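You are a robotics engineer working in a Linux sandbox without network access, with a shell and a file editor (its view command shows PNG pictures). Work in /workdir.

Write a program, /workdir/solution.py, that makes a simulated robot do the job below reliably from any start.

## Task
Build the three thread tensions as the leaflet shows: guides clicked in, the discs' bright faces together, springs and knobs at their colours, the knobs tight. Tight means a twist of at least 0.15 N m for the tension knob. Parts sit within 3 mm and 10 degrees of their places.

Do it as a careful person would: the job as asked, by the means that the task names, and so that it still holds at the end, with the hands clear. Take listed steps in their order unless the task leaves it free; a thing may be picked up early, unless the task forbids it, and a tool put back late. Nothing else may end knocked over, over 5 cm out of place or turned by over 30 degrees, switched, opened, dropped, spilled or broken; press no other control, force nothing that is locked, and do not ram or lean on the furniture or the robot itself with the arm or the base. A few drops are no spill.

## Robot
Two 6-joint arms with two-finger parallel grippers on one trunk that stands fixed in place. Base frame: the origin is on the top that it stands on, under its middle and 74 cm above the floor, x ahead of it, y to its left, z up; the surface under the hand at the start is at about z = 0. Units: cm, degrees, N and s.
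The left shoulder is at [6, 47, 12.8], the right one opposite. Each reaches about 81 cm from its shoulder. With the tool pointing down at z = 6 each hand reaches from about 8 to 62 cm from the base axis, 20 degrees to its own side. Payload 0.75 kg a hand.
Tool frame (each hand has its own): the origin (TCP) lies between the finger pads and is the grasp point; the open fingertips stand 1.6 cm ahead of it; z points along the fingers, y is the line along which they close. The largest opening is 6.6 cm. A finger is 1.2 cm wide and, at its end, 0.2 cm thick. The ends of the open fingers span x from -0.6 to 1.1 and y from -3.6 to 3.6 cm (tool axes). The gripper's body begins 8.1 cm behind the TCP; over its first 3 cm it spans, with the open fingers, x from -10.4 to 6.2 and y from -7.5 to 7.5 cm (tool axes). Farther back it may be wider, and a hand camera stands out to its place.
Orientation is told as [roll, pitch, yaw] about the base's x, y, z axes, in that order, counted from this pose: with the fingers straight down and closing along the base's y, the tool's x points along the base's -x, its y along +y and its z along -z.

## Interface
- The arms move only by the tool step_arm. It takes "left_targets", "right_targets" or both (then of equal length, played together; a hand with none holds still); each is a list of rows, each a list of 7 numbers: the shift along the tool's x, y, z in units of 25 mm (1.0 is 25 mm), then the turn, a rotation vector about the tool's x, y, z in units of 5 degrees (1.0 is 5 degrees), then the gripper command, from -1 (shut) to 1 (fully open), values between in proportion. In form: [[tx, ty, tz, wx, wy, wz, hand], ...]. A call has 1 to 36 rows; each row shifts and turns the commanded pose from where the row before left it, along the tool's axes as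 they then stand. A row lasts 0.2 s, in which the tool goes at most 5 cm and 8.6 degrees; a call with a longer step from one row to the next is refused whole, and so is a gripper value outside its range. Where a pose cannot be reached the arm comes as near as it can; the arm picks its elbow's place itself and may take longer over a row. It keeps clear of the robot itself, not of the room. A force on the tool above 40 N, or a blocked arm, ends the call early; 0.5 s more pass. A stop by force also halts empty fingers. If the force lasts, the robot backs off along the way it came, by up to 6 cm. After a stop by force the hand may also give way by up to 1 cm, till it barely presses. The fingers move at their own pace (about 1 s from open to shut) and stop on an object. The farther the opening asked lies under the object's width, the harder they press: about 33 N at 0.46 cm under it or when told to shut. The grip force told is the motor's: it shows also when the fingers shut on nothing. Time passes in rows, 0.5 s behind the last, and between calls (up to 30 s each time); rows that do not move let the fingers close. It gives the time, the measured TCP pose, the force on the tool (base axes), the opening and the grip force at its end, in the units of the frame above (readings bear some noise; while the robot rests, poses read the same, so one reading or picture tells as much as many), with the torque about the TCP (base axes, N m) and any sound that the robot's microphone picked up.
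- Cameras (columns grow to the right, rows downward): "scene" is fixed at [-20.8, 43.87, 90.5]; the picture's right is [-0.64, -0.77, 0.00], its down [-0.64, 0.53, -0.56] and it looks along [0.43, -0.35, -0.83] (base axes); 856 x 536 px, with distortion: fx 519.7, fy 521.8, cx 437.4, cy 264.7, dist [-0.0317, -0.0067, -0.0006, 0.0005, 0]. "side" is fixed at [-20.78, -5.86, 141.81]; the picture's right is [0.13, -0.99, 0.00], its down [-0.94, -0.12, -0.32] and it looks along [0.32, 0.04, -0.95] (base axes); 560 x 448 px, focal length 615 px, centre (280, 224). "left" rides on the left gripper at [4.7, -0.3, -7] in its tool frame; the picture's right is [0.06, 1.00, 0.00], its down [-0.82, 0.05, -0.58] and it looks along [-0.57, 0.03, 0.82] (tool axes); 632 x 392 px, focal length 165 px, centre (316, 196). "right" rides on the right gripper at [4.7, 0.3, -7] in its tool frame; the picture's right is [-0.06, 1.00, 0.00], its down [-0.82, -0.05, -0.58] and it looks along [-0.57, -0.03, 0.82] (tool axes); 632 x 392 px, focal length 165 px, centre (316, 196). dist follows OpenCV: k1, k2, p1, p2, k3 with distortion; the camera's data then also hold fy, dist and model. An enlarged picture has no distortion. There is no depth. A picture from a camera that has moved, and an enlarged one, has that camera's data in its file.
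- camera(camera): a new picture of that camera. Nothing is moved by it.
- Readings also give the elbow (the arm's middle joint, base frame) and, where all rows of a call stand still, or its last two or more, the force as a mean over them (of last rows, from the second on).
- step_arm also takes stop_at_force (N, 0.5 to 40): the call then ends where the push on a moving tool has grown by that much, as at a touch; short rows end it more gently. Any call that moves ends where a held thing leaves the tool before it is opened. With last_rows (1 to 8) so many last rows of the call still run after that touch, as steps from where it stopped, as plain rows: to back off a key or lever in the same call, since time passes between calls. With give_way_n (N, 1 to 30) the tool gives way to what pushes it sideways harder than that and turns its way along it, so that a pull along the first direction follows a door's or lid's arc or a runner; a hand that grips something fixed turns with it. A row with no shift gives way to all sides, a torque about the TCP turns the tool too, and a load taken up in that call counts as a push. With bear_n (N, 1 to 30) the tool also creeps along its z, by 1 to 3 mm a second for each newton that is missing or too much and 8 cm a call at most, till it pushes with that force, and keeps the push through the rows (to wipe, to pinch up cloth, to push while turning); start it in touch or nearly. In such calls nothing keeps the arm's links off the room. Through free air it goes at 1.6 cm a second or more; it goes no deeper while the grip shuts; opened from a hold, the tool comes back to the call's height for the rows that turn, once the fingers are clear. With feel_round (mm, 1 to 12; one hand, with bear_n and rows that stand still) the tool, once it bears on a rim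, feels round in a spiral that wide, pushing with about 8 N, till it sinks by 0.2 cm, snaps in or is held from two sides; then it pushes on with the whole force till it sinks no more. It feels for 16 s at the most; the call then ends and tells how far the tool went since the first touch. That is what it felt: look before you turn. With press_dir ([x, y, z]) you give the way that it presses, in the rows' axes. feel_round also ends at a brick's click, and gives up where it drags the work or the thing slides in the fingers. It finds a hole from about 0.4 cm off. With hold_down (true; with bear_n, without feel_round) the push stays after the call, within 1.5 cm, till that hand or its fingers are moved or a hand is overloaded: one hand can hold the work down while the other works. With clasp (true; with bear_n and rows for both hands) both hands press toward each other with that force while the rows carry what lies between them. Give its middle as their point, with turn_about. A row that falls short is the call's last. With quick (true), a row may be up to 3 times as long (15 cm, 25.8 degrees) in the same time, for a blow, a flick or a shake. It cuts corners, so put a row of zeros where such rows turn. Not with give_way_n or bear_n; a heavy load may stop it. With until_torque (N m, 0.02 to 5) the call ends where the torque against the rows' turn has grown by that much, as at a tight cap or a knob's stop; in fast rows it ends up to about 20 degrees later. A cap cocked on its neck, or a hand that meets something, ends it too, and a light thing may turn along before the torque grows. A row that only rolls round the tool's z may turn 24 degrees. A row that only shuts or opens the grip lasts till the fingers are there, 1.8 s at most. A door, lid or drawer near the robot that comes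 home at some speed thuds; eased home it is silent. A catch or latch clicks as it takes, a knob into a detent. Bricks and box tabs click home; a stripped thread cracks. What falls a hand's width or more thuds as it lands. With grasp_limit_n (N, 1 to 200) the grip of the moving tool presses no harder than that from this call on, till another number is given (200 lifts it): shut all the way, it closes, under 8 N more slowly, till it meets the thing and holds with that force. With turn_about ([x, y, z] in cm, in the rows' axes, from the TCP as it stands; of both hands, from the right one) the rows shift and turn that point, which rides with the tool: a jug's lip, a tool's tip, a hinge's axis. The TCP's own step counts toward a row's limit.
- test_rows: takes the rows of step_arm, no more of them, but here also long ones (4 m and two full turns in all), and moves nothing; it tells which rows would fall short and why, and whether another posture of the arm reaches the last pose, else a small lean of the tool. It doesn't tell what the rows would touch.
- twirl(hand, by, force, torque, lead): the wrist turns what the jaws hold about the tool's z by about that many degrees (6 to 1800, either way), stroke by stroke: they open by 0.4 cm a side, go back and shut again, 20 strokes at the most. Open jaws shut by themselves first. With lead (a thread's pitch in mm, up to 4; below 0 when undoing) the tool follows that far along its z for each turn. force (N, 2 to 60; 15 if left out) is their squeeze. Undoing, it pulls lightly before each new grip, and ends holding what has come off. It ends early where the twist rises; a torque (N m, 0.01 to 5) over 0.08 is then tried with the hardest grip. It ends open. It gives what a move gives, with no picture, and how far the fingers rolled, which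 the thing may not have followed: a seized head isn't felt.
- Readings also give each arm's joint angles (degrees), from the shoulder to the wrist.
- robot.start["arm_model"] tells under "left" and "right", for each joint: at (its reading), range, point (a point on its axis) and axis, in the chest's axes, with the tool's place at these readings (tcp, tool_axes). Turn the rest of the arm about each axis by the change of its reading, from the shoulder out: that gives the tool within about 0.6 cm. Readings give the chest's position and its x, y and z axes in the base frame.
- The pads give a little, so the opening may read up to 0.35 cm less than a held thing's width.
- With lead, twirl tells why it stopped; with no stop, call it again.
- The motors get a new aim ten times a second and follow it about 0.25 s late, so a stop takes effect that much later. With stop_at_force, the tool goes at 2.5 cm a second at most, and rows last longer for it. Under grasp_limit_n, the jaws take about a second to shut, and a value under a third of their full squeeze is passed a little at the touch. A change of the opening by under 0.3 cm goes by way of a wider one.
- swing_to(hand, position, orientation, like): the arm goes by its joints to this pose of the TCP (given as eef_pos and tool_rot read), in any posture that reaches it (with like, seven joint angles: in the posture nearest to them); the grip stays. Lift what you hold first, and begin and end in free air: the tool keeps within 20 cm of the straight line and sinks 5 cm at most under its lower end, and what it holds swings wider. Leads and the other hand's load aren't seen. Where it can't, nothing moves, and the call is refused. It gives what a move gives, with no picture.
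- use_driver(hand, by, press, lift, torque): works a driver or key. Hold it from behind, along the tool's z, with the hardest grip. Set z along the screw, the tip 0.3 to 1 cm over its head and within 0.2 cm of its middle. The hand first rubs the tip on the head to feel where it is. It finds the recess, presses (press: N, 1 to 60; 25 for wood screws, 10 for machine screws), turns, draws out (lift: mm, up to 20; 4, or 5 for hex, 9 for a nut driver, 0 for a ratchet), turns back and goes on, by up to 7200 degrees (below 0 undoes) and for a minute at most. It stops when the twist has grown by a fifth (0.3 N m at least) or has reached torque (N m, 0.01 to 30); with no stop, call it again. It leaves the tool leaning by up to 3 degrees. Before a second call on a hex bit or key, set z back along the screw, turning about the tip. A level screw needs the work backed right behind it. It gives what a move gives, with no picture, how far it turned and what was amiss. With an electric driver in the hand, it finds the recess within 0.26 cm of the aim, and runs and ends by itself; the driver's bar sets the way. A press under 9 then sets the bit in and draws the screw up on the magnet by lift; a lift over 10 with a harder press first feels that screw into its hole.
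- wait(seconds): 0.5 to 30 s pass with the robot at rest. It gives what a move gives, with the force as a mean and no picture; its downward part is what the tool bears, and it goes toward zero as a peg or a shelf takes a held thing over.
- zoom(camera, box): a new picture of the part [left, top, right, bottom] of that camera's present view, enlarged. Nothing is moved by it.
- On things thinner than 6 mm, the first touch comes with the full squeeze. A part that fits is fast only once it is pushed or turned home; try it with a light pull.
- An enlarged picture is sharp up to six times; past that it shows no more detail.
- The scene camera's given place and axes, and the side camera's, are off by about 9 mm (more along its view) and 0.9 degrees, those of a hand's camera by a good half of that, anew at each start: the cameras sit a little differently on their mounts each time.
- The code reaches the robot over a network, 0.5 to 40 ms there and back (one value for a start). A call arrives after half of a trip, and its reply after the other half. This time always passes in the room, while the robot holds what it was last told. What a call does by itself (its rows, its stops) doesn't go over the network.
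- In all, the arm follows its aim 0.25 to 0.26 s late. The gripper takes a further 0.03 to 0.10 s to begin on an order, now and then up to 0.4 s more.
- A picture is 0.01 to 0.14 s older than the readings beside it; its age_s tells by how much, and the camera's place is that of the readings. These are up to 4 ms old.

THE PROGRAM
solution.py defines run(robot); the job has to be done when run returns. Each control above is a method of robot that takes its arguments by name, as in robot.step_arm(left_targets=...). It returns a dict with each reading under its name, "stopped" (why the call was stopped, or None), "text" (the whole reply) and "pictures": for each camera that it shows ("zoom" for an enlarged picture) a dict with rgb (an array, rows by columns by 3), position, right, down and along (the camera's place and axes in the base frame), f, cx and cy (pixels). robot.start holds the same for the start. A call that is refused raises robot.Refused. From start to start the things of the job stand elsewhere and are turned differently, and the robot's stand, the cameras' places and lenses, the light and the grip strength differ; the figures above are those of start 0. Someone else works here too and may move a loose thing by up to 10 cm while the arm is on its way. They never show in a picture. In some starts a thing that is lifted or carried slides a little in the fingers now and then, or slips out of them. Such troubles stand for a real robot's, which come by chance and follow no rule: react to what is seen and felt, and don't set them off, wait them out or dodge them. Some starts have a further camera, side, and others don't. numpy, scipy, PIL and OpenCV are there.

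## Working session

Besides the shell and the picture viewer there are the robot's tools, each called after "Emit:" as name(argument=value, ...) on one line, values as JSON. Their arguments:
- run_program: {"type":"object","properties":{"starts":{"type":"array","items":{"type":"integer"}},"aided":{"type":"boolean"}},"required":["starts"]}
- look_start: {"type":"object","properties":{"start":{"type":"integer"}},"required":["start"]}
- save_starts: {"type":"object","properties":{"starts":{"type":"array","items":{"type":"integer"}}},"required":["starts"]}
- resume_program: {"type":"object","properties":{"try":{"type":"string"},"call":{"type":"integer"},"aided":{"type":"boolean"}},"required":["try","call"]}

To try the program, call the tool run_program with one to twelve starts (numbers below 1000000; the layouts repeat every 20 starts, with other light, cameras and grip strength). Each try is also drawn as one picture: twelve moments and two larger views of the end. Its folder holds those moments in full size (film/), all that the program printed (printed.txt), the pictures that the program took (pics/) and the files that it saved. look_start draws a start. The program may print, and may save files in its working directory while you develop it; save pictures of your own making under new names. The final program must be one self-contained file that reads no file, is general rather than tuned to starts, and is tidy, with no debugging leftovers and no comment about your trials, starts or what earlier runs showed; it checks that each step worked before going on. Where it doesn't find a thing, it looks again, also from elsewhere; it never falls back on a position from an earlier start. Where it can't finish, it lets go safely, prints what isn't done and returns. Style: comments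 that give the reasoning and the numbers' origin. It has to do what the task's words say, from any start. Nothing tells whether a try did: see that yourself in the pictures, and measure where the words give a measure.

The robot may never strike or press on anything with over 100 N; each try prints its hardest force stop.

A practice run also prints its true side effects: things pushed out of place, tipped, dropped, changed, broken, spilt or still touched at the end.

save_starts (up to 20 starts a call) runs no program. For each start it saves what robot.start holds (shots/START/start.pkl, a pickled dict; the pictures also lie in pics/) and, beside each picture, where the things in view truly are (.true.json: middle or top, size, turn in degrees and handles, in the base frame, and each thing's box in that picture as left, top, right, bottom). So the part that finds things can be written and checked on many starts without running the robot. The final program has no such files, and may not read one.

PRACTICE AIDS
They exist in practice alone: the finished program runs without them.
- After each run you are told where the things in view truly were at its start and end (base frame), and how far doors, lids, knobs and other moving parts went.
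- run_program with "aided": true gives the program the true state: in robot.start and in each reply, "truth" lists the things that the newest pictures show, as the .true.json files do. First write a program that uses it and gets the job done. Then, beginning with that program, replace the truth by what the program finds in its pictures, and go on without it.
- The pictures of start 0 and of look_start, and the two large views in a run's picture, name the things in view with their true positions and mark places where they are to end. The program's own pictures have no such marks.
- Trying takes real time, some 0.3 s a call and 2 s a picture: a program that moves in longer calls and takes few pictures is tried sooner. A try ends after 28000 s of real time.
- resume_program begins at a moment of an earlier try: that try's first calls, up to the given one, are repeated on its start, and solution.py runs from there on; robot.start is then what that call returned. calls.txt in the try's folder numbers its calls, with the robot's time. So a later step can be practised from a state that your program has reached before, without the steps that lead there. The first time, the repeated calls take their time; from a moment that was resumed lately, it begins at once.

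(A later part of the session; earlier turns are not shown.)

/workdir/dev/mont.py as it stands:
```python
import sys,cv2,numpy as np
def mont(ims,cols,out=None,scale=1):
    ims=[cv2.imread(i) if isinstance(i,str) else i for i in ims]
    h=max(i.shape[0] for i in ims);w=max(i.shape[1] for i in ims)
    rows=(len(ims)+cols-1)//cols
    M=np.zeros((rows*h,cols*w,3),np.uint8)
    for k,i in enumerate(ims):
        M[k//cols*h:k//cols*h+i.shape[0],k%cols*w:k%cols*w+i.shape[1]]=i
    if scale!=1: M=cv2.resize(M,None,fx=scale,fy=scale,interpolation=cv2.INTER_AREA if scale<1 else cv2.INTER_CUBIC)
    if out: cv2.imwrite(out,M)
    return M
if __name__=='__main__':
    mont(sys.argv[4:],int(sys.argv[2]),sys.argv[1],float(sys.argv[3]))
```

```bash
cd /workdir; cat dev/src/40_arm.py dev/src/50_plan.py
```

```text
# ============================================================================ the arms
JOINTS = [0, 1, 3, 4, 5, 6]                 # the third of the seven readings is no joint
TOOL_DOWN = np.diag([-1.0, 1.0, -1.0])      # the orientation that reads as [0, 0, 0]


class Chain:
    """The arm's geometry as robot.start tells it, in the base frame."""

    def __init__(self, start, side):
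        model = start["arm_model"][side]
        chest = pose(np.array(start["chest axes"]).T, start["chest position"])
        self.zero = np.radians(model["at"])[JOINTS]
        self.limits = np.radians(model["range"])[JOINTS]
        self.points = placed(chest, model["point"])[JOINTS]
        self.axes = unit(np.array(model["axis"])[JOINTS] @ chest[:3, :3].T)
        axes = Rotation.from_matrix(np.array(model["tool_axes"]).T).as_matrix()
        self.tool = chest @ pose(axes, model["tcp"])

    def rolled(self, q):
        """The last joint's angle about the tool's z; the two arms count it opposite ways."""
        return q[5] * np.sign(self.axes[5] @ self.tool[:3, 2])

    def forward(self, q):
        """The tool's pose and its Jacobian."""
        R, p, axes, points = np.eye(3), np.zeros(3), np.empty((6, 3)), np.empty((6, 3))
        for j in range(6):
            axes[j], points[j] = R @ self.axes[j], R @ self.points[j] + p
            R = R @ turn(self.axes[j] * (q[j] - self.zero[j]))
            p = points[j] - R @ self.points[j]
        T = pose(R, p) @ self.tool
        return T, np.vstack([np.cross(axes, T[:3, 3] - points).T, axes.T])

    def backward(self, T):
        """The joint angles for a pose, with the elbow up and the wrist bent down, or None."""
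        motion, axes = T @ inverse(self.tool), self.axes
        shoulder, elbow, wrist = self.points[[1, 2, 4]]
        upper, fore, span = elbow - shoulder, wrist - elbow, placed(motion, wrist) - shoulder
        lengths = np.linalg.norm([upper, fore], axis=1)
        bend = (span @ span - lengths @ lengths) / (2 * lengths.prod())
        if abs(bend) > 1:
            return None
        waist = angle_about(axes[0], upper + fore, span)
        bend = np.arccos(bend) - angle_about(axes[2], upper, fore)
        lift = angle_about(axes[1], upper + turn(bend * axes[2]) @ fore,
                           turn(-waist * axes[0]) @ span)
        # What is left of the rotation is the wrist's: a roll, a pitch and a roll.
        pitch = angle_about(axes[4], axes[3], axes[5])
        frame = np.c_[axes[3], axes[4], np.cross(axes[3], axes[4])]
        rest = ((turn(waist * axes[0]) @ turn((lift + bend) * axes[1]) @ frame).T
                @ motion[:3, :3] @ turn(pitch * axes[4]) @ frame)
        turns = Rotation.from_matrix(rest).as_euler("XYX") - (0, pitch, 0)
        return wrapped(self.zero + np.r_[waist, lift, bend, turns])


def solve_joints(forward, goal, q):
    """The joint angles next to q that give this pose, or None."""
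    for _ in range(30):
        T, J = forward(q)
        step = np.linalg.solve(J.T @ J + 1e-6 * np.eye(6), J.T @ gap(T, goal))
        q = q + step * min(1, 0.5 / (abs(step).max() + 1e-12))
        if abs(step).max() < 1e-4:
            return q if abs(gap(T, goal)).max() < 0.05 else None
    return None


class Calibration:
    """A Kalman filter for what lies between the joint readings and the true poses.

    Its state: an offset and a sag for each joint, the base's pose in the board's frame, the
    camera's pose on the tool, and a small rest that holds only near the last picture.
    """
    REST = np.r_[[0.05] * 3, [0.12 * DEG] * 3]      # what offsets and sag leave unexplained

    def __init__(self, chain, mount):
        self.chain, self.mount, self.base = chain, mount, np.eye(4)
        self.offset, self.sag, self.rest = np.zeros((3, 6))
        # The spreads are those that the robot's description gives.
        self.P = np.diag(np.r_[np.array([1, 1, 1, 2.5, 1.5, 3]) * DEG, [0.5 * DEG] * 6,
                               2, 2, 0.2, 0.15 * DEG, 0.15 * DEG, 5 * DEG,
                               [0.4] * 3, [0.5 * DEG] * 3, self.REST] ** 2)

    def forward(self, q):
        """The true pose of the tool and its Jacobian."""
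        T, J = self.chain.forward(q + self.offset + self.sag * self.load(q))
        return nudged(self.base @ T, self.rest), both(self.base[:3, :3]) @ J

    def load(self, q):
        """The lever of the hand's weight on each joint, in half metres."""
        return self.chain.forward(q)[1][2] / 50

    def travel(self, distance):
        keep = np.exp(-distance / 10)
        self.rest = self.rest * keep
        self.P[24:] *= keep
        self.P[:, 24:] *= keep
        self.P[24:, 24:] += (1 - keep ** 2) * np.diag(self.REST ** 2)

    def correct(self, view, H, marks, least):
        before, doubt = view.camera, H @ self.P @ H.T
        information = locate_camera(view, marks, doubt, least)
        if information is None:
            return False
        x = self.P @ H.T @ np.linalg.solve(doubt, gap(before, view.camera))
        gain = np.linalg.solve(np.eye(6) + information @ doubt, information)
        self.P = self.P - self.P @ H.T @ (gain + gain.T) / 2 @ H @ self.P
        self.offset, self.sag = self.offset + x[:6], self.sag + x[6:12]
        self.base, self.mount = nudged(self.base, x[12:18]), nudged(self.mount, x[18:24])
        self.rest = self.rest + x[24:]
        return True

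    def see_fingers(self, view):
        """Corrects the camera's mount from a view whose frame is the tool's."""
        return self.correct(view, np.eye(30)[18:24], finger_marks, 36)

    def see_board(self, view, q):
        """Corrects everything from a view taken at the joint readings q."""
        tool, J = self.forward(q)
        to_eye = lever(view.eye - tool[:3, 3])
        H = np.hstack([to_eye @ J, to_eye @ J * self.load(q), lever(view.eye - self.base[:3, 3]),
                       both(tool[:3, :3]), to_eye])
        if not self.correct(view, H, board_marks, 30):
            return False
        # The filter is linear; the rest takes up what that misses after a large correction.
        view.tool = view.camera @ inverse(self.mount)
        self.rest = self.rest + gap(self.forward(q)[0], view.tool)
        return True


class Friction:
    """Learns how far each joint stays from its command.

    A joint ends at command + bias + droop * load - play * (its direction of travel).
    """
    PLAY = np.array([0.32, 0.75, 0.47, 0.3, 0.15, 0.55]) * DEG      # from slow ramps up and down
    JITTER = np.array([0.08, 0.14, 0.17, 0.15, 0.22, 0.2]) * DEG    # scatter of a single move

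    def __init__(self):
        self.x = np.c_[np.zeros((6, 2)), self.PLAY]
        self.P = np.array([np.diag([1.5 * DEG, 2 * DEG, 0.2 * play]) ** 2 for play in self.PLAY])

    def lag(self, load, way):
        return (self.x * np.c_[np.ones(6), load, -way]).sum(1)

    def unsettle(self, spread):
        self.P[:, 0, 0] += spread ** 2

    def learn(self, load, way, miss, travel):
        self.unsettle(0.03 * DEG + 0.01 * travel)
        h = np.c_[np.ones(6), load, -way]
        Ph = np.einsum("jab,jb->ja", self.P, h)
        gain = Ph / ((Ph * h).sum(1) + self.JITTER ** 2)[:, None]
        self.x += gain * np.clip(miss, -1.5 * DEG, 1.5 * DEG)[:, None]
        self.P -= gain[:, :, None] * Ph[:, None, :]


class Arm:
    """One arm with its hand and camera, moved by true poses in the board's frame."""

    def __init__(self, robot, side):
        self.robot, self.side = robot, side
        self.chain, self.friction = Chain(robot.start, side), Friction()
        self.picture, self.balance = robot.start["pictures"][side], np.ones(3)
        self.q = self.chain.zero
        self.calibration = Calibration(self.chain, None)
        self.take(robot.start)
        self.command, self.adrift, self.grip = self.read, True, FULL_OPENING
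        self.told_mount = inverse(self.read) @ camera_pose(self.picture)
        self.calibration.mount = self.told_mount

    def take(self, reply):
        """Takes over the readings of a reply."""
        self.reply, self.opening = reply, reply[self.side + "_opening"]
        R = Rotation.from_euler("xyz", reply[self.side + "_tool_rot"], degrees=True).as_matrix()
        self.note(pose(R @ TOOL_DOWN, reply[self.side + "_eef_pos"]),
                  np.radians(reply[self.side + "_joint angles"])[JOINTS])

    def note(self, read, near):
        # The pose is told more finely than the joint angles, so these are reckoned from it.
        q = solve_joints(self.chain.forward, read, near)
        q = near if q is None else q
        self.calibration.travel(0.3 + 25 * abs(q - self.q).max())
        self.read, self.q = read, q

    @property
    def tool(self):
        return self.calibration.forward(self.q)[0]

    @property
    def shoulder(self):
        return placed(self.calibration.base, self.chain.points[1])

    # ------------------------------------------------------------------ looking
    def snap(self, at=None, zoom=1):
        """A picture, enlarged round the point `at` if asked, with the poses as believed."""
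        if zoom == 1:
            picture = self.robot.camera(camera=self.side)["pictures"][self.side]
        else:
            whole = self.view_of(self.picture)
            size = np.round(whole.size / zoom)
            corner = np.round(np.clip(whole.pixels(at) - size / 2, 0, whole.size - size))
            box = [int(v) for v in np.r_[corner, corner + size]]
            picture = self.robot.zoom(camera=self.side, box=box)["pictures"]["zoom"]
        self.note(camera_pose(picture) @ inverse(self.told_mount), self.q)
        return self.view_of(picture)

    def view_of(self, picture):
        tool = self.tool
        return View(picture, self.balance, tool @ self.calibration.mount, tool, self.opening)

    def look(self, at=None, zoom=1):
        """As snap; whatever the picture shows of the board corrects the poses."""
        view = self.snap(at, zoom)
        view.located = self.calibration.see_board(view, self.q)
        return view

    def look_at_fingers(self):
        view = self.snap(placed(self.tool, (0.3, 0, 1)), 3.5)
        view.camera, view.tool = self.calibration.mount, np.eye(4)
        return self.calibration.see_fingers(view)

    # ------------------------------------------------------------------ moving
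    def joints_for(self, goal):
        """Joint readings that give a true pose, to a fraction of a degree, or None."""
        q = self.chain.backward(inverse(self.calibration.base) @ goal)
        # A stretched elbow or a straight wrist would turn small moves into large ones.
        if q is None or q[2] < 27 * DEG or q[4] < 20 * DEG or abs(q[3]) > 95 * DEG:
            return None
        q = q - self.calibration.offset - self.calibration.sag * self.calibration.load(q)
        room = np.minimum(q - self.chain.limits[:, 0], self.chain.limits[:, 1] - q)
        return q if room.min() > 5 * DEG else None

    def play(self, rows, **options):
        """Plays rows of steps in the tool's axes; tells whether all of them ran."""
        rows = np.c_[np.array(rows) / np.repeat([2.5, 5 * DEG], 3),
                     np.full(len(rows), 2 * self.grip / FULL_OPENING - 1)].round(7).tolist()
        for first in range(0, len(rows), 36):
            targets = {self.side + "_targets": rows[first:first + 36]}
            self.take(self.robot.step_arm(**targets, **options))
            if self.reply["stopped"] or "bear_n" in options:
                self.adrift = True          # the robot has moved the command by itself
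                break
        return not self.reply["stopped"]

    def anchor(self):
        """Gives the command as a whole pose, so that it is known again."""
        lag = self.friction.lag(self.calibration.load(self.q), np.zeros(6))
        self.command, self.adrift = self.chain.forward(self.q - lag)[0], False
        angles = Rotation.from_matrix(self.command[:3, :3] @ TOOL_DOWN).as_euler("xyz", True)
        try:
            self.take(self.robot.swing_to(hand=self.side, position=self.command[:3, 3].tolist(),
                                          orientation=angles.tolist(),
                                          like=self.reply[self.side + "_joint angles"]))
        except self.robot.Refused:
            self.command = self.read

    def follow(self, path, learn=True, **options):
        """Leads the joints through a list of readings, commanding beyond their friction."""
        if self.adrift:
            self.anchor()
        start, last, commands, rows = self.q, self.q, [], []
        for q in path:
            load, way = self.calibration.load(q), np.clip((q - last) / (0.1 * DEG), -1, 1)
            commands.append(q - self.friction.lag(load, way))
            last = q
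        # A joint left at the edge of its play creeps on, so the last row takes the pull off.
        for q in commands + [commands[-1], last - self.friction.lag(load, 0.3 * way)]:
            step = gap(self.command, self.chain.forward(q)[0])
            parts = int(max(np.linalg.norm(step[:3]) / 4.9, np.linalg.norm(step[3:]) / 0.148)) + 1
            for _ in range(parts):      # a row may go 5 cm and 8.6 degrees
                rows.append(both(self.command[:3, :3].T) @ step / parts)
                self.command = nudged(self.command, step / parts)
        if not self.play(rows, **options):
            if options:
                return False
            raise Setback(f"the {self.side} arm was stopped: {self.reply['stopped']}")
        if learn:
            self.friction.learn(load, way, self.q - last, abs(last - start)[:5].max())
        return True

    def go(self, *goals, pace=2.0, learn=True, **options):
        """Goes in straight lines, `pace` cm a row, slowing toward the end.

        In touch with something, a miss tells nothing of the friction: learn must be off.
        """
        path, q, here = [], self.q, self.tool
        for goal in goals:
            step = gap(here, goal)
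            rows = int(max(np.linalg.norm(step[:3]) / pace, np.linalg.norm(step[3:]) / 0.14)) + 1
            shares = np.arange(1, rows + 1) / rows
            if goal is goals[-1] and np.linalg.norm(step[:3]) > 0.6 * rows:
                shares = np.r_[shares[:-1], 1 - 0.25 / rows, 1]
            for share in shares:
                q = solve_joints(self.calibration.forward, nudged(here, share * step), q)
                if q is None:
                    raise Setback("the way leads out of the arm's reach")
                path.append(q)
            here = goal
        return self.follow(path, learn, **options)

    def settle(self, goal, tolerance):
        """Goes to a pose again and again till it is met sideways; a move scatters by 1 mm."""
        for _ in range(10):
            self.go(goal, pace=1.0)
            miss = gap(self.tool, goal)
            if np.hypot(*miss[:2]) < tolerance and abs(miss[2]) < 0.12:
                return
            tolerance *= 1.05

    def roll(self, angle):
        """Turns the wrist alone; such a row may go 24 degrees."""
        count = int(abs(angle) / (23 * DEG)) + 1
        self.command = self.command @ pose(turn(angle * EZ))
        self.play([np.r_[0, 0, 0, 0, 0, angle / count]] * count)

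    def set_grip(self, opening, **options):
        self.grip = float(np.clip(opening, 0, FULL_OPENING))
        self.play([np.zeros(6)], **options)


# ============================================================================ planning
PAD = np.array([0.28, 0, TIP_Z - 0.45])     # where on the pads a part is held
SPARE = 1.3                                 # the open fingers are this much wider than the part
HOVER = 3.0                                 # a part is looked at from this far above its grip


class Bench:
    """What is known to stand on the table."""

    def __init__(self):
        self.fixtures = [(0, y, radius, top) for y in POST_Y.values()
                         for radius, top in ((0.35, POST_TOP), (1.1, BOSS_TOP))]
        self.robot, self.loose, self.built, self.tight = [], [], [], []
        self.lost_at = {}           # by name, where a part was last before it went missing

    def pillars(self, but=None):
        pegs = [(x, y, 0.6, PEG_Z + 0.6) for spots in PEGS.values() for x, y in spots
                if but is None or apart(but.place, (x, y, 0)) > 0.5]
        parts = [row for part in self.loose + self.built if part is not but for row in part.pillars()]
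        return np.array([*self.robot, *self.fixtures, *pegs, *parts])

    def take_in(self, view):
        """Replaces what was known of the middle of a view by what the view shows."""
        built = [row for part in self.built for row in part.pillars()]
        seen = [part for part in parts_in(view, [*self.robot, *self.fixtures, *built])
                if part.place[0] < LEAFLET_X and view.shows(part.place, 20)
                # The plate's print looks like many things; only a lost part can be there.
                and (not part.on_plate or part.kind.name in self.lost_at)]
        for part in self.loose:
            in_view = view.shows(part.place, 45) and not view.behind_fingers(part.place, 0.6)
            if not in_view and apart(part.place, [other.place for other in seen]) > 1:
                seen.append(part)
        self.loose = seen

    def free_spots(self, arms):
        """Level spots with room for the fingers, those that both arms reach best first."""
        spots = level_grid(24, 1, 0).reshape(-1, 3)
        x, y, radius, top = self.pillars().T
        room = np.hypot(spots[:, :1] - x, spots[:, 1:2] - y) - radius - np.where(top > 10, 8, 3.5)
        spots = spots[(room.min(1) > 0) & (abs(beside_blocks(spots)).min(1) > 3)
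                      & (ground(spots) <= MAT_Z) & (spots[:, 0] < LEAFLET_X - 9)]
        reach = np.max([apart(spots, arm.shoulder) for arm in arms], 0)
        chosen = []
        for spot in spots[np.argsort(reach)]:
            if len(chosen) < 12 and apart(spot, chosen) > 6:
                chosen.append(spot)
        return chosen


def holds(kind):
    """The poses in the tool's frame in which a part can be held: from above, leaning, sideways."""
    handle = 0.65 * EZ if kind is GUIDE else np.zeros(3)        # a guide's head, over its collar
    for side in (0, 90) if kind is GUIDE else (0,):
        for lean in range(-180, 180, 10):
            R = turn(lean * DEG * EY) @ TOOL_DOWN @ turn(side * DEG * EZ)
            yield pose(R, PAD - R @ handle)


def width(kind, hold):
    return 0.5 if kind is GUIDE and abs(hold[1, 1]) > 0.7 else 2 * kind.radius


def stances(arm, kind, poses, hold, pillars, rise):
    """The ways to have the hand round a part at one of these poses, best first.

    Each is (cost, the part's pose, the tool's pose).  The hand must be able to come down
    from `rise` above.  It keeps its tips off the ground, but they must reach round the part.
    """
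    tools = np.array(poses) @ inverse(hold)
    level = (tools[:, 2, 2] < -np.cos(62 * DEG)) & (abs(tools[:, 2, 1]) < 0.3)
    if not level.any():
        return []
    poses, tools = np.array(poses)[level], tools[level]
    hand = [np.concatenate(lists) for lists in zip(hand_points(width(kind, hold) + SPARE),
                                                   hand_points(width(kind, hold) + 0.4))]
    lifts = np.zeros(len(tools))
    for _ in range(3):
        lift = np.maximum(0, -clearance(tools, hand, pillars[:1])[0])
        tools[:, 2, 3] += lift
        lifts += lift
    surfaces, things = clearance(tools, hand, pillars)
    bite = (([(x, 0, TIP_Z) for x in TIP_X] - PAD) @ -tools[:, 2, :3].T).max(0) - lifts
    found = []
    for i in np.flatnonzero((bite > 0.12) & (surfaces > -0.02) & (things > -0.15)):
        q = arm.joints_for(raised(tools[i], rise))
        if q is not None and arm.joints_for(tools[i]) is not None:
            lean = np.arccos(min(1, -tools[i, 2, 2]))
            cost = ((lean / (30 * DEG)) ** 2 + 2 * lifts[i] + 3 * abs(tools[i, 2, 1])
                    + 4 * np.exp(-things[i] / 0.3) + 2 * np.exp(-(q[2] / DEG - 27) / 10)
                    + 0.02 * q[5] ** 2 + 0.1 * abs(q[5] - arm.q[5]))
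            found.append((cost, poses[i], tools[i]))
    return sorted(found, key=lambda stance: stance[0])


def entry_height(kind, target):
    """How far above its place a part is when it meets the mouth of its slot or its post."""
    return (PLATE_Z if kind is GUIDE else POST_TOP) + kind.half - target[2, 3]


def build_stances(arm, bench, kind, hold, target):
    """The ways to build in a part that is held so."""
    # A guide is pressed in by its broad faces, and a knob is turned by an upright wrist.
    if (-hold[2, 2] < np.cos((12 if kind.name == "knob" else 47) * DEG)
            or (kind is GUIDE and width(kind, hold) > 1)):
        return []
    rise, pillars = entry_height(kind, target) + 1.5, bench.pillars()
    if kind.name == "knob" and arm.joints_for(raised(target @ pose(TOOL_DOWN), rise + 2)) is None:
        return []
    pillars = pillars[np.hypot(*(pillars[:, :2] - target[:2, 3]).T) > 0.1]      # not its own stack
    return stances(arm, kind, kind.alike(target), hold, pillars, rise)


def rest_stances(arm, bench, kind, hold, spot, tilt):
    """The ways to set a held part down at a spot, tilted by this much about the closing line."""
    poses = []
    for yaw, sign in itertools.product(range(0, 360, 20), (1, -1) if tilt else (1,)):
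        R = turn(yaw * DEG * EZ) @ turn(sign * tilt * DEG * hold[1, :3])
        poses.append(pose(R, spot + rest_height(kind, R, spot) * EZ))
    pillars = bench.pillars()
    found = stances(arm, kind, poses, hold, pillars, HOVER)
    if 60 < tilt < 120 and kind.name != "disc":
        # A part left lying must lie so that a slanting hand can take it and stand it up.
        slanting = [other for other in holds(kind) if -0.8 < other[2, 2] < -0.4
                    and found and rest_stances(arm, bench, kind, other, spot, 0)]
        found = (stance for stance in found if any(
            stances(arm, kind, kind.alike(stance[1]), other, pillars, HOVER) for other in slanting))
    return list(itertools.islice(found, 1))


def grips(arms, bench, part):
    """For each arm and hold the best grip on a loose part: (cost, arm, hold, tool's pose)."""
    found = []
    for arm, hold in itertools.product(arms, holds(part.kind)):
        best = stances(arm, part.kind, part.kind.alike(part.pose), hold, bench.pillars(part), HOVER)[:1]
        found += [(cost, arm, hold, tool) for cost, _, tool in best]
    return sorted(found, key=lambda grip: grip[0])


def rest_tilts(kind, turn_over=False):
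    """The tilts at which a part is set down, in the order of their use.

    A knob or a spring let go at up to 30 degrees rocks upright; a guide would fall.  A disc
    set on its rim, well past the vertical, falls onto its other face.
    """
    if turn_over:
        return 120, 105
    return {"guide": (0, 96), "disc": (0, 30)}.get(kind.name, (0, 15, 30, 90, 105))


def plan(arms, bench, part, kind, target):
    """How to take a part: the arm, its pose, and the tilts for setting it down, if need be.

    A part that no arm can build in as it lies is first stood where both arms reach it.
    """
    options = grips(arms, bench, part)
    ways = [(cost + stance[0], arm, tool) for cost, arm, hold, tool in options
            for stance in build_stances(arm, bench, kind, hold, target)[:1]]
    if ways and part.kind is kind:
        return *min(ways, key=lambda way: way[0])[1:], None
    spots = bench.free_spots(arms)
    for tilt, spot in itertools.product(rest_tilts(kind, part.kind is not kind), spots):
        ways = [(cost + stance[0], arm, tool) for cost, arm, hold, tool in options
                for stance in rest_stances(arm, bench, kind, hold, spot, tilt)[:1]]
        if ways:
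            return *min(ways, key=lambda way: way[0])[1:], tilt
    part.likeness = 0
    raise Setback(f"no hand can get at the {part.kind}")


def plan_to_finish(arms, bench, part, target):
    """How to take a part that is half way in: the arm, its pose, and the part's pose at the end."""
    ways = [(cost, arm, end, tool) for arm in arms for hold in holds(part.kind)
            for cost, end, tool in build_stances(arm, bench, part.kind, hold, target)[:1]]
    if not ways:
        raise Setback(f"no hand can get at the {part.kind}")
    _, arm, end, tool = min(ways, key=lambda way: way[0])
    return arm, shifted(tool, part.place - end[:3, 3]), end
```

```bash
cd /workdir; cat dev/src/60_skills.py
```

```text
# ============================================================================ the hand's skills
class Worker(Arm):
    """An arm that finds its way round the bench, and takes, carries and builds in parts."""

    def __init__(self, robot, side, bench):
        super().__init__(robot, side)
        self.bench, self.sign = bench, 1 if side == "left" else -1
        self.held = self.hold = None        # the kind in the fingers, and its pose in the tool
        self.parked, self.chance = False, np.random.default_rng(0)

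    def down_at(self, x, y, z):
        """The tool pointing down at a place in the base frame; y counts toward its own side."""
        return self.calibration.base @ pose(TOOL_DOWN, (x, self.sign * y, z))

    def play(self, rows, **options):
        done = super().play(rows, **options)
        if self.held and self.opening < 0.6 * width(self.held, self.hold):
            kind, self.held = self.held, None
            self.bench.lost_at[kind.name] = self.tool[:3, 3]
            raise Setback(f"the {kind} slipped out of the fingers")
        return done

    # ------------------------------------------------------------------ getting about
    def get_ready(self):
        """Goes to its own side, clear of the board, and learns where its camera sits."""
        self.go(self.down_at(24, 47, 26), pace=3)
        self.parked = True
        for opening in (2, FULL_OPENING):
            self.set_grip(opening)
            self.look_at_fingers()

    def find_board(self):
        self.parked = False
        for x, y in ((21, 8), (21, 18), (20, -2), (23, 12)):
            self.go(self.down_at(x, y, 33), pace=3)
            picture = self.robot.camera(camera=self.side)["pictures"][self.side]
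            self.balance = white_balance(picture)
            board = spot_board(self.view_of(picture))
            if board is None:
                continue
            before = copy.copy(self.calibration)
            self.calibration.base = inverse(board)
            self.look()
            if self.look(PLATE_Z * EZ, 2).located:
                break
            self.calibration = before
        else:
            raise Setback(f"the {self.side} hand cannot find the board")
        # Pictures from other postures tell the joints' offsets from the board's place.
        for y, yaw in ((7, 0), (20, 80)):
            self.bench.robot = robot_pillars(self.calibration.base)
            self.gaze(np.array([2.0, self.sign * y, PLATE_Z]), 19, -self.sign * yaw * DEG)
            self.look()

    def park(self):
        if not self.parked:
            self.travel(self.down_at(24, 47, 26))
            self.parked = True

    def arc(self, start, end, attempts):
        """Joint readings, row by row, along an arc that clears everything; None if none is found."""
        points, wanted = hand_points(max(self.opening, self.grip))
        if self.held:
            points = np.vstack([points, placed(self.hold, self.held.corners)])
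            wanted = np.r_[wanted, np.zeros(len(self.held.corners))]
        pillars, (lowest, highest) = self.bench.pillars(), self.chain.limits.T
        levers = np.array([55, 55, 40, 25, 28, 30])     # cm that the hand moves per radian

        def curve(bends, count):
            t = np.linspace(0, 1, count)[:, None]
            t = t / 2 + (1 - np.cos(np.pi * t)) / 4     # slow at both ends
            return (start + (end - start) * t * t * (3 - 2 * t)
                    + 3 * t * (1 - t) * (bends[0] * (1 - t) + bends[1] * t))

        # Leaning the shoulder back lifts the hand; if no lift does, ever wider arcs are tried.
        for attempt in range(attempts):
            bends = attempt // 8 * self.chance.normal(size=(2, 6)) * DEG * (3, 2, 4, 0, 2, 8)
            bends[:, 1] -= attempt % 8 * 5 * DEG
            length = np.linalg.norm(np.diff(curve(bends, 20), axis=0) * levers, axis=1).sum()
            path = curve(bends, int(length / 1.5) + 5)
            if ((path[1:] < lowest) | (path[1:] > highest)).any():
                continue
            tools = np.array([self.calibration.forward(q)[0] for q in path])
            room = clearance(tools, (points, wanted), pillars).min(0)
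            # Under way the hand strays by up to a cm; near the ends it is slow and exact.
            needed = np.min([room[i] - 0.25 + 0.15 * apart(tools[:, :3, 3], tools[i, :3, 3])
                             for i in (0, -1)], 0)
            if (room > np.minimum(needed, 1.5)).all():
                return curve(bends, int(length / 2.8) + 5)[1:]
        return None

    def travel(self, goal):
        """Goes to a pose by the joints."""
        end = self.joints_for(goal)
        end = end if end is None else solve_joints(self.calibration.forward, goal, end)
        if end is None:
            raise Setback("a pose is out of the arm's reach")
        legs = [self.arc(self.q, end, 32)]
        if legs[0] is None:     # between the pole and the leaflet the wrist has no room to roll
            aside = self.joints_for(self.down_at(19, 24, 16))[:5]
            stops = [self.q, np.r_[aside, self.q[5]], np.r_[aside, end[5]], end]
            legs = [self.arc(a, b, 120) for a, b in zip(stops, stops[1:])]
        if any(leg is None for leg in legs):
            raise Setback("there is no clear way for the hand")
        self.follow(np.vstack(legs))

    def gaze(self, point, distance, yaw=None, unlike=()):
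        """Brings the camera to look at a point, if need be from another side than before."""
        self.grip = FULL_OPENING
        hand, pillars, options = hand_points(FULL_OPENING), self.bench.pillars(), []
        slant = (8 if distance > 22 else 20) * DEG      # far views must pass above the fingers
        ahead = self.calibration.mount[:3, 3] + distance * (turn(-slant * EY) @ EZ)
        for angle, lean in itertools.product(np.arange(-180, 180, 15) * DEG, (12, -5, 30, 45)):
            R = turn(angle * EZ) @ turn(-lean * DEG * EY) @ TOOL_DOWN
            tool = pose(R, point - R @ ahead)
            q = self.joints_for(tool)
            if q is None or clearance(tool, hand, pillars).min() < 1.5:
                continue
            sight = placed(tool, self.calibration.mount[:3, 3]) - point
            cost = abs(q - self.q).sum() / 2 if yaw is None else abs(wrapped(angle - yaw))
            cost += abs(lean - 12) / 15 + 3 * hidden(point, sight, pillars)
            cost += sum(8 * max(0, 0.6 - angle_between(sight, view.eye - point)) for view in unlike)
            options.append((cost, tool))
        if not options:
            raise Setback("the camera cannot get near enough")
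        self.travel(min(options, key=lambda option: option[0])[1])

    # ------------------------------------------------------------------ loose parts
    def survey(self, point, yaw=None):
        point = point * (1, 1, 0) + MAT_Z * EZ
        self.gaze(point, 26, yaw)
        self.bench.take_in(self.look(point, 2.5))

    def inspect(self, part):
        """Measures a part from two sides."""
        views = []
        for _ in range(2):
            self.gaze(part.place, 18, unlike=views)
            self.look()
            views.append(self.look(part.place, 4))
        self.bench.loose.remove(part)
        taken = [other.place for other in self.bench.loose + self.bench.built]
        seen = search(views, part.kind, [part.place], 1.5, taken)
        if not seen.credible:
            self.bench.lost_at[part.kind.name] = part.place
            raise Setback(f"the {part.kind} is not where it was seen")
        self.bench.loose.append(seen)
        return seen

    def take_hold(self, part, tool):
        """Looks at a part once more from just above, and grips it."""
        kind = part.kind
        expected = width(kind, inverse(tool) @ part.pose)
        self.grip = expected + SPARE
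        self.travel(raised(tool, HOVER))
        self.look()
        view = self.look(part.place, 3)
        T = fit_pose([view], kind, part.pose, (0.3, 0.3, 0.02, 0.01, 0.01, 0.1), (0.35, 0.2, 0.12, 0.07))
        print('hover', kind, gap(part.pose, T) / U, likeness([view], kind, T))  # DEV
        if not Part(kind, T, likeness([view], kind, T) + 0.08).credible:
            part.likeness = 0
            raise Setback(f"the {kind} does not lie as it did")
        tool = T @ inverse(part.pose) @ tool
        self.settle(raised(tool, min(HOVER, kind.half + 1)), 0.15)
        aim = tool
        for _ in range(4):
            self.go(aim, pace=0.6, learn=False)
            miss = gap(self.tool, tool)[:3]
            if abs(miss).max() < 0.11:
                break
            aim = shifted(aim, np.clip(miss / 2, -0.1, 0.1))
        print('at grip', gap(tool, self.tool) / U)  # DEV
        # A spring is open wire, so it is squeezed no harder than it needs.
        self.set_grip(0, grasp_limit_n=15 if kind.name == "spring" else 200)
        print('gripped', self.opening, expected, gap(tool, self.tool) / U)  # DEV
        if abs(self.opening - expected + 0.08) > 0.25:
            part.likeness = 0
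            self.set_grip(expected + SPARE)
            raise Setback(f"the fingers missed the {kind}")
        # The pads have centred the part and turned it square to them.
        hold = min((inverse(self.tool) @ other for other in kind.alike(T)), key=lambda H: H[2, 2])
        across = hold[:3, np.argmax(abs(hold[1, :2]))] if kind is GUIDE else EY - hold[1, 2] * hold[:3, 2]
        R = swing(across * np.sign(across[1]), EY) @ hold[:3, :3]
        self.held, self.hold = kind, pose(R, hold[:3, 3] * (1, 0, 1))

    def measure_hold(self, in_doubt=False):
        """Looks how the part sits in the fingers now; it may have slid or swung."""
        self.look()
        view = self.look(placed(self.tool, self.hold[:3, 3]), 4)
        axes = both(view.tool[:3, :3])

        def fit(step, spread):
            T = fit_pose([view], self.held, view.tool @ nudged(self.hold, np.array(step)),
                         axes @ np.diag(np.square(spread)) @ axes.T)
            return likeness([view], self.held, T, any_colour=True), inverse(view.tool) @ T

        merit, hold = fit(np.zeros(6), (0.06, 0.02, 0.02, 0.005, 0.01, 0.01))
        print('hold', self.hold[:3, 3], gap(self.hold, hold) / U, merit)  # DEV
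        slid = max((fit((x, 0, z, 0, swung * DEG, 0), (0.2, 0.02, 0.2, 0.01, 0.15, 0.01))
                    for x in (-0.3, 0, 0.3) for z in (0, 0.3) for swung in (-25, 0, 25)),
                   key=lambda fitted: fitted[0])
        print('slid', gap(self.hold, slid[1]) / U, slid[0])  # DEV
        # A guide is seen edge on, which tells little; it is taken to have slid only after a miss.
        if slid[0] > merit + 0.08 and (in_doubt or self.held is not GUIDE):
            merit, hold = slid
        change, self.hold = gap(self.hold, hold), hold
        return np.linalg.norm(change[3:])

    def let_go(self, rise):
        self.held = None
        self.set_grip(self.opening + SPARE)
        self.go(raised(self.tool, rise), pace=1.0)

    def set_down(self, spots, tilts):
        """Sets the held part down on a free spot and looks how it came to rest."""
        kind = self.held
        for tilt, spot in itertools.product(tilts, spots):
            for _, T, tool in rest_stances(self, self.bench, kind, self.hold, spot, tilt)[:1]:
                self.travel(raised(tool, 2))
                if self.measure_hold() < 20 * DEG:
                    tool = T @ inverse(self.hold)
                self.settle(raised(tool, 0.5), 0.3)
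                self.go(raised(tool, -0.05), pace=0.2, learn=False)
                print('set down', gap(tool, self.tool) / U)  # DEV
                self.let_go(HOVER)
                self.bench.loose.append(Part(kind, T, 0))
                self.survey(spot)
                return
        raise Setback(f"there is no free spot for the {kind}")

    # ------------------------------------------------------------------ building in
    def height_over(self, T):
        """How far the held part is above a pose."""
        return (self.tool @ self.hold)[2, 3] - T[2, 3]

    def bring_over(self, target, in_doubt):
        """Carries the held part to just above its post or slot.

        Returns the pose that it is to end in, turned as suits the hand.
        """
        for _ in range(3):
            options = build_stances(self, self.bench, self.held, self.hold, target)
            if not options:
                break
            if self.held.name == "knob":
                options.sort(key=lambda way: -self.free_turn(way[2], self.joints_for(way[2]), 1))
            end = options[0][1]
            self.travel(raised(end, entry_height(self.held, end) + 1.2) @ inverse(self.hold))
            if self.measure_hold(in_doubt) < 5 * DEG:
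                return end
        raise Setback(f"the {self.held} sits askew in the fingers")

    def enter(self, end):
        """Feels the held part into the mouth of its slot or onto its post; tells if it is in.

        The push is only half a cm, some 4 N: more would swing a disc out of the fingers.
        """
        # A guide sticks in its slot's chamfer; the others must pass that of the post.
        depth = 0.1 if self.held is GUIDE else 0.3
        mouth = raised(end, entry_height(self.held, end))
        aim = mouth @ inverse(self.hold)
        self.settle(raised(aim, 0.3), 0.06)
        push = raised(aim, -0.55)
        for radius in (0, 0.12, 0.18, 0.25):
            ring = [shifted(push, step) for step in circle(radius, 0, 6) if radius]
            self.go(*ring, push, pace=0.3 + 4 * radius, learn=False)
            print('enter', self.height_over(mouth), gap(aim, self.tool) / U)  # DEV
            if self.height_over(mouth) < -depth:
                return True
            if self.height_over(mouth) < -0.1:      # the chamfer has it and will centre it
                push = raised(push, -0.12)
            else:
                push = shifted(push, gap(self.tool, aim)[:3] * (0.7, 0.7, 0))
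        return False

    def build_in(self, target):
        for attempt in range(4):
            end = self.bring_over(target, attempt > 0)
            if self.enter(end) and self.bring_home(end):
                return
            self.go(raised(self.tool, entry_height(self.held, end) + 1.2 - self.height_over(end)),
                    pace=0.6, learn=False)
        raise Setback(f"the {self.held} does not go in")

    def bring_home(self, end):
        """Takes a part that is in the mouth the rest of the way, and lets go if it gets there."""
        rise = entry_height(self.held, end) + 2
        skill = {"guide": self.click_in, "knob": self.screw_down}.get(self.held.name, self.slide_down)
        home = skill(end)
        if home:
            self.let_go(rise)
        return home

    def slide_down(self, end):
        """The part stops a little above its place, where the fingertips are clear of the stack."""
        for height in (0.25, 0.1, 0):
            self.go(raised(end, height) @ inverse(self.hold), pace=0.4, learn=False)
            print('lowered', self.height_over(end), gap(end @ inverse(self.hold), self.tool) / U)  # DEV
            if self.height_over(end) < 0.5:
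                return True
        return False

    def click_in(self, end):
        down = self.tool[:3, :3].T @ -EZ
        self.play([np.zeros(6)] * 6, bear_n=20, feel_round=3, press_dir=down.tolist())
        print('pressed', self.height_over(end), "snap" in self.reply["text"])  # DEV
        return "snap" in self.reply["text"] or self.height_over(end) < 0.1

    def free_turn(self, tool, q, way):
        """How far the wrist can roll from a pose: in one call, and with room left to tighten."""
        most = np.clip(140 * DEG - way * self.chain.rolled(q), 0.01, 261 * DEG)
        angles = np.arange(0, most, 10 * DEG)
        tools = [tool @ pose(turn(way * angle * EZ)) for angle in angles]
        room = clearance(tools, hand_points(FULL_OPENING), self.bench.robot)[1]
        return angles[np.cumprod(room >= min(0, room[0])).sum() - 1]

    def twist(self):
        return abs(np.array(self.reply[self.side + "_moment"]) @ self.read[:3, 2])

    def stroke(self, middle):
        """Turns the held knob about its post as far as the wrist goes; tells if it is tight."""
        R = (self.tool @ self.hold)[:3, :3]
        R, arc = swing(R[:, 2], EZ) @ R, self.free_turn(self.tool, self.q, 1)
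        goals = [pose(turn(-angle * EZ) @ R, middle) @ inverse(self.hold)
                 for angle in np.linspace(0, arc, int(arc / 0.138) + 2)[1:]]
        if self.go(*goals, learn=False, until_torque=0.15):
            return False
        # The wrist's friction reads as up to 0.15 N m, so 0.4 is well over the 0.15 asked for.
        for _ in range(15):
            print('tighten', self.q[5] / DEG, self.twist(), self.opening)  # DEV
            if self.twist() >= 0.4 or self.chain.rolled(self.q) > 166 * DEG:
                break
            self.roll(4 * DEG)
        return self.twist() >= 0.36

    def regrip(self, middle):
        """Opens the fingers round a knob, rolls the wrist back and grips it square."""
        kind, self.held = self.held, None
        self.set_grip(2 * kind.radius + 1.7)
        self.hold = pose(TOOL_DOWN, PAD - (0.08, 0, 0.1))

        def square():
            R = swing(self.tool[:3, 2], -EZ) @ self.tool[:3, :3]
            return pose(R, middle - R @ self.hold[:3, 3])

        if self.adrift or (abs(gap(self.tool, square())) > np.repeat([0.25, 2 * DEG], 3)).any():
            self.go(square(), learn=False)
        self.roll(-self.free_turn(self.tool, self.q, -1))
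        self.settle(square(), 0.12)
        self.set_grip(0)
        self.held = kind

    def screw_down(self, end):
        # The knob rests 0.42 below the post's top, and its thread has a pitch of 0.1.
        height = min(entry_height(self.held, end) - 0.42, self.height_over(end) + 0.1)
        for count in range(20):
            start = self.chain.rolled(self.q)
            tight = self.stroke(end[:3, 3] + (height - (0.05 if count else 0.4)) * EZ)
            print('stroke', count, (self.chain.rolled(self.q) - start) / DEG, self.height_over(end), self.twist(), self.opening)  # DEV
            if tight:
                self.bench.tight.append(self.held)
                return True
            height = max(0, height - 0.1 * (self.chain.rolled(self.q) - start) / (2 * np.pi))
            self.regrip(end[:3, 3] + height * EZ)
        kind = self.held
        self.let_go(HOVER)
        raise Setback(f"the {kind} does not get tight")

    def seen_at(self, kind, target):
        """The part as a picture shows it in its slot or on its post, at any height, or None."""
        self.gaze(target[:3, 3], 17)
        view = self.look(target[:3, 3], 4)
        parts = []
        for height in np.arange(0, entry_height(kind, target) - 0.1, 0.2):
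            T = fit_pose([view], kind, raised(target, height), (0.04, 0.04, 0.08, 0.01, 0.01, 0.02),
                         (0.12, 0.07))
            parts.append(Part(kind, T, likeness([view], kind, T)))
        print('built?', kind, np.array([p.likeness for p in parts[::-1]]))  # DEV
        best = max(parts, key=lambda part: part.likeness + 0.08 * (part is parts[0]))
        return best if best.likeness > 0.48 else None
```

```bash
cd /workdir; cat dev/src/70_job.py; cat dev/lg.py dev/st.py dev/ed.py
```

```text
# ============================================================================ the job
def leaflet_steps():
    """(kind, its pose when built in, the post's colour) in the leaflet's order."""
    steps = [(GUIDE, pose(turn(np.pi / 2 * EZ), (SLOT_X, y, 4.5)), post)
             for post, y in POST_Y.items()]
    floor = BOSS_TOP
    for layer in (BRIGHT_DISC, DARK_DISC, SEAT, SPRINGS, KNOBS):
        for post, y in POST_Y.items():
            kind = layer[post] if isinstance(layer, dict) else layer
            steps.append((kind, pose(p=(0, y, floor + kind.half)), post))
        floor += 2 * kind.half
    return steps


class Job:
    def __init__(self, robot):
        self.bench, self.steps = Bench(), leaflet_steps()
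        self.arms = [Worker(robot, side, self.bench) for side in ("left", "right")]
        self.searches = 0

    def use(self, arm):
        """The arms work one at a time; the other waits on its own side."""
        for other in self.arms:
            if other is not arm:
                other.park()
        arm.parked = False
        return arm

    def nearest(self, point):
        """The arm at work if its camera gets near the point, else the nearer one."""
        reach = [apart(point, arm.shoulder) for arm in self.arms]
        reach = [0 if r < 66 and not arm.parked else r for r, arm in zip(reach, self.arms)]
        return self.use(self.arms[np.argmin(reach)])

    def get_ready(self):
        for arm in self.arms:
            arm.get_ready()
        for arm in self.arms:
            self.use(arm).find_board()
            for x in (4, -9):
                arm.survey(np.array([x, 23.0 * arm.sign, 0]), 0)

    def find(self, kind):
        """The loose part to take next; the table is searched if one is missing."""
        def same(other):
            return other is kind or other.name == kind.name == "disc"

        needed = sum(same(step[0]) for step in self.steps)
        side = 1 if kind.name in ("disc", "seat") else -1
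        near = self.bench.lost_at.get(kind.name, np.array([-3.0, 23 * side, 0]))
        spots = [np.array([x, y, 0.0]) for x in (-20, -9, 4, 14) for y in range(-45, 46, 18)]
        for count, spot in enumerate([near, near] + sorted(spots, key=lambda s: apart(s, near))):
            parts = [part for part in self.bench.loose if same(part.kind)]
            # One that is hidden by its fellows shows up once they are gone.
            if len(parts) >= needed or (count > 5 and any(part.kind is kind for part in parts)):
                break
            self.searches += 1
            with contextlib.suppress(Setback):
                self.nearest(spot).survey(spot, wrapped(2.4 * self.searches) / 2)
        parts = [part for part in self.bench.loose if same(part.kind)]
        right = [part for part in parts if part.kind is kind]
        # A disc that has come to lie on its other face is turned over at once.
        surplus = len(parts) - len(right) > sum(same(s[0]) and s[0] is not kind for s in self.steps)
        short = len(right) < sum(step[0] is kind for step in self.steps)
        parts = [part for part in parts if part not in right] if surplus and short else right
        if not parts:
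            raise Lost(f"no {kind} is to be seen on the table")
        return parts

    def fetch(self, kind, target):
        """Gets a part into a hand that can build it in."""
        for _ in range(5):
            part = min(self.find(kind), key=lambda part: (
                not part.on_plate, part.at_home, not part.upright, apart(part.place, target[:3, 3])))
            if not (part.upright and part.likeness > 0.65) or kind is GUIDE or part.on_plate:
                part = self.nearest(part.place).inspect(part)
            arm, tool, tilt = plan(self.arms, self.bench, part, kind, target)
            print('plan', part.kind, part.place, part.pose[:3, 2], part.likeness, arm.side, tool[:3, 2], tilt)  # DEV
            self.use(arm).take_hold(part, tool)
            self.bench.loose.remove(part)
            arm.go(raised(arm.tool, HOVER), pace=0.6)
            if tilt is None:
                return arm
            arm.set_down(self.bench.free_spots(self.arms), (tilt, *rest_tilts(kind)))
        raise Setback(f"the {kind} cannot be taken the right way up")

    def free_hands(self):
        """After a setback: what is still held is set down, and the hand goes up."""
        for arm in self.arms:
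            if not arm.parked:
                with contextlib.suppress(Setback):
                    if not arm.held:
                        arm.set_grip(max(arm.grip, 2))
                    arm.go(raised(arm.tool, np.clip(12 - arm.tool[2, 3], 0, HOVER)), pace=1.0)
                if arm.held:
                    with contextlib.suppress(Setback):
                        arm.set_down(self.bench.free_spots(self.arms), rest_tilts(arm.held))

    def check(self, kind, target):
        """Whether the part is seen at its place; one that is only half way in is brought home."""
        for _ in range(3):
            part = self.nearest(target[:3, 3]).seen_at(kind, target)
            if part is None:
                return False
            if part.place[2] < target[2, 3] + 0.25 and (kind.name != "knob" or kind in self.bench.tight):
                return True
            arm, tool, end = plan_to_finish(self.arms, self.bench, part, target)
            self.use(arm).take_hold(part, tool)
            if not arm.bring_home(end):
                break
        raise Setback(f"the {kind} does not go all the way in")

    def do_step(self, kind, target):
        for attempt in range(8):
            try:
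                # A part that slipped out over its post may have fallen into place.
                if not (attempt and self.check(kind, target)):
                    self.fetch(kind, target).build_in(target)
                    if not self.check(kind, target):
                        self.bench.lost_at[kind.name] = target[:3, 3]
                        raise Setback(f"the {kind} is not seen at its place")
                self.bench.built.append(Part(kind, target))
                return True
            except Setback as setback:
                print(f"Trying again: {setback}.")
                self.free_hands()
        return False


def run(robot):
    job = Job(robot)
    try:
        job.get_ready()
        print([(str(p.kind), p.place.round(1).tolist(), round(float(p.likeness), 2)) for p in job.bench.loose])  # DEV
        while job.steps and job.do_step(*job.steps[0][:2]):
            job.steps.pop(0)
    except (Setback, Lost, robot.Refused) as trouble:
        print(f"Giving up: {trouble}.")
    for arm in job.arms:
        with contextlib.suppress(Setback, robot.Refused):
            arm.park()
    for kind, _, post in job.steps:
        print(f"Not done: the {kind} of the {post} tension.")
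    if not job.steps:
        print("The three tensions are built.")
import glob,pickle,sys,os
sys.path.insert(0,'/workdir/dev')
exec(''.join(open(f).read() for f in sorted(glob.glob('/workdir/dev/src/*.py'))))
from mont import mont
np.set_printoptions(precision=2,suppress=True,linewidth=200)
U=np.array([1,1,1,DEG,DEG,DEG])
def rundir(r): return sorted(glob.glob('/workdir/runs/%s*'%r),key=len)[0]
def load(r):
    L={}
    for f in sorted(glob.glob(rundir(r)+'/log*.pkl')):
        for e in pickle.load(open(f,'rb')):L[e['n']]=e
    for side in('left','right'):
        E=[e for e in L.values() if e['name']=='camera' and e.get('side')==side]
        b=white_balance({'rgb':rgb(E[0])}) if E else np.ones(3)
        for e in L.values():
            if e.get('side')==side:e['balance']=b
    return L
def rgb(e):return cv2.imdecode(np.frombuffer(e['P']['rgb'],np.uint8),1)[...,::-1].copy()
def view(e):
    v=View({**e['P'],'rgb':rgb(e)},e['balance'],e['camera'],e['tool'],e['opening']);v.located=e.get('located');v.n=e['n'];return v
def lab(im,t):
    im=np.ascontiguousarray(im).clip(0,255).astype(np.uint8);cv2.putText(im,str(t),(5,24),0,.8,(255,0,255),2);return im
def dots(im,px,c=(255,0,255),r=1):
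    for p in np.reshape(px,(-1,2)):
        if np.isfinite(p).all() and abs(p).max()<5000:cv2.circle(im,(int(round(p[0]*16)),int(round(p[1]*16))),int(r*16),c,-1,cv2.LINE_AA,4)
    return im
def sheet(ims,cols=3,scale=.75,out='/workdir/view/m1.jpg'):
    h=max(i.shape[0] for i in ims);w=max(i.shape[1] for i in ims);rows=(len(ims)+cols-1)//cols
    M=np.zeros((rows*h,cols*w,3),np.uint8)
    for k,i in enumerate(ims):M[k//cols*h:k//cols*h+i.shape[0],k%cols*w:k%cols*w+i.shape[1]]=i
    cv2.imwrite(out,cv2.resize(M,None,fx=scale,fy=scale,interpolation=cv2.INTER_AREA)[...,::-1],[1,90])
def draw(v,kind,T,im=None,c=(255,0,255)):
    im=np.ascontiguousarray(v.rgb.clip(0,255).astype(np.uint8)) if im is None else im
    return dots(im,v.pixels(placed(T,outline(v,kind,T)[0])),c,.7)
def crop(im,p,h,s=1):
    return cv2.resize(cv2.getRectSubPix(im,(2*h,2*h),tuple(float(round(x))+.5 for x in p)),None,fx=s,fy=s,interpolation=cv2.INTER_CUBIC)
def pics(L,args):
    N=[n for n in L if 'P' in L[n]];out=[]
    for a in args:
        a=str(a)
        if '-' in a:lo,hi=map(int,a.split('-'));out+=[n for n in N if lo<=n<=hi]
        else:out.append(min(N,key=lambda n:abs(n-int(a))))
    return out
if __name__=='__main__':
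    L=load(sys.argv[1]);sheet([lab(rgb(L[n]),n) for n in pics(L,sys.argv[4:])],int(sys.argv[2]),float(sys.argv[3]))

import re
def lines(r,pat):
    out=[]
    for l in open(rundir(r)+'/log.txt'):
        m=re.match(r'\[(\d+) (\d+)s\] (.*)',l)
        if m and re.search(pat,m[3]):out.append((int(m[1]),m[3]))
    return out
def nums(s):return np.array([float(x) for x in re.findall(r'-?\d+\.\d*(?:e-?\d+)?',s)])
from lg import *
for r in sys.argv[1:]:
    print('==',r);row=''
    for n,l in lines(r,'.'):
        v=nums(l)
        if l.startswith('plan'):
            print(row);w=l.split();row='%4d %s %s %s%2.0f'%(n,w[1][:2],w[2][:4],'L' if 'left' in l else 'R',np.arccos(min(1,-v[-1]))/DEG)
        elif l.startswith('hover'):row+=' hov%.2f'%v[-1]
        elif l.startswith('hold'):row+=' |x%.2f%+.2f z%.2f m%.2f'%(v[0],v[3],v[2],v[-1])
        elif l.startswith('slid'):row+=' s(%+.2f %+.2f %+.0f %.2f)'%(v[0],v[2],v[4],v[-1])
        elif l.startswith('enter'):row+=' e%.2f'%v[0]
        elif l.startswith('lowered'):row+=' low%.2f'%v[0]
        elif l.startswith('pressed'):row+=' pr%.2f'%v[0]
        elif l.startswith('built'):row+=' B%.2f'%v[-1]
        elif l.startswith('Trying'):row+=' !'+l[14:44]
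    print(row)
import os
os.chdir('/workdir/dev/src')
def sub(f,a,b,n=1):
    s=open(f).read();assert s.count(a)>=1,(f,a);open(f,'w').write(s.replace(a,b,n))
def between(f,a,b,new):
    s=open(f).read();i=s.index(a);j=s.index(b,i) if b else len(s);open(f,'w').write(s[:i]+new+s[j:])
```

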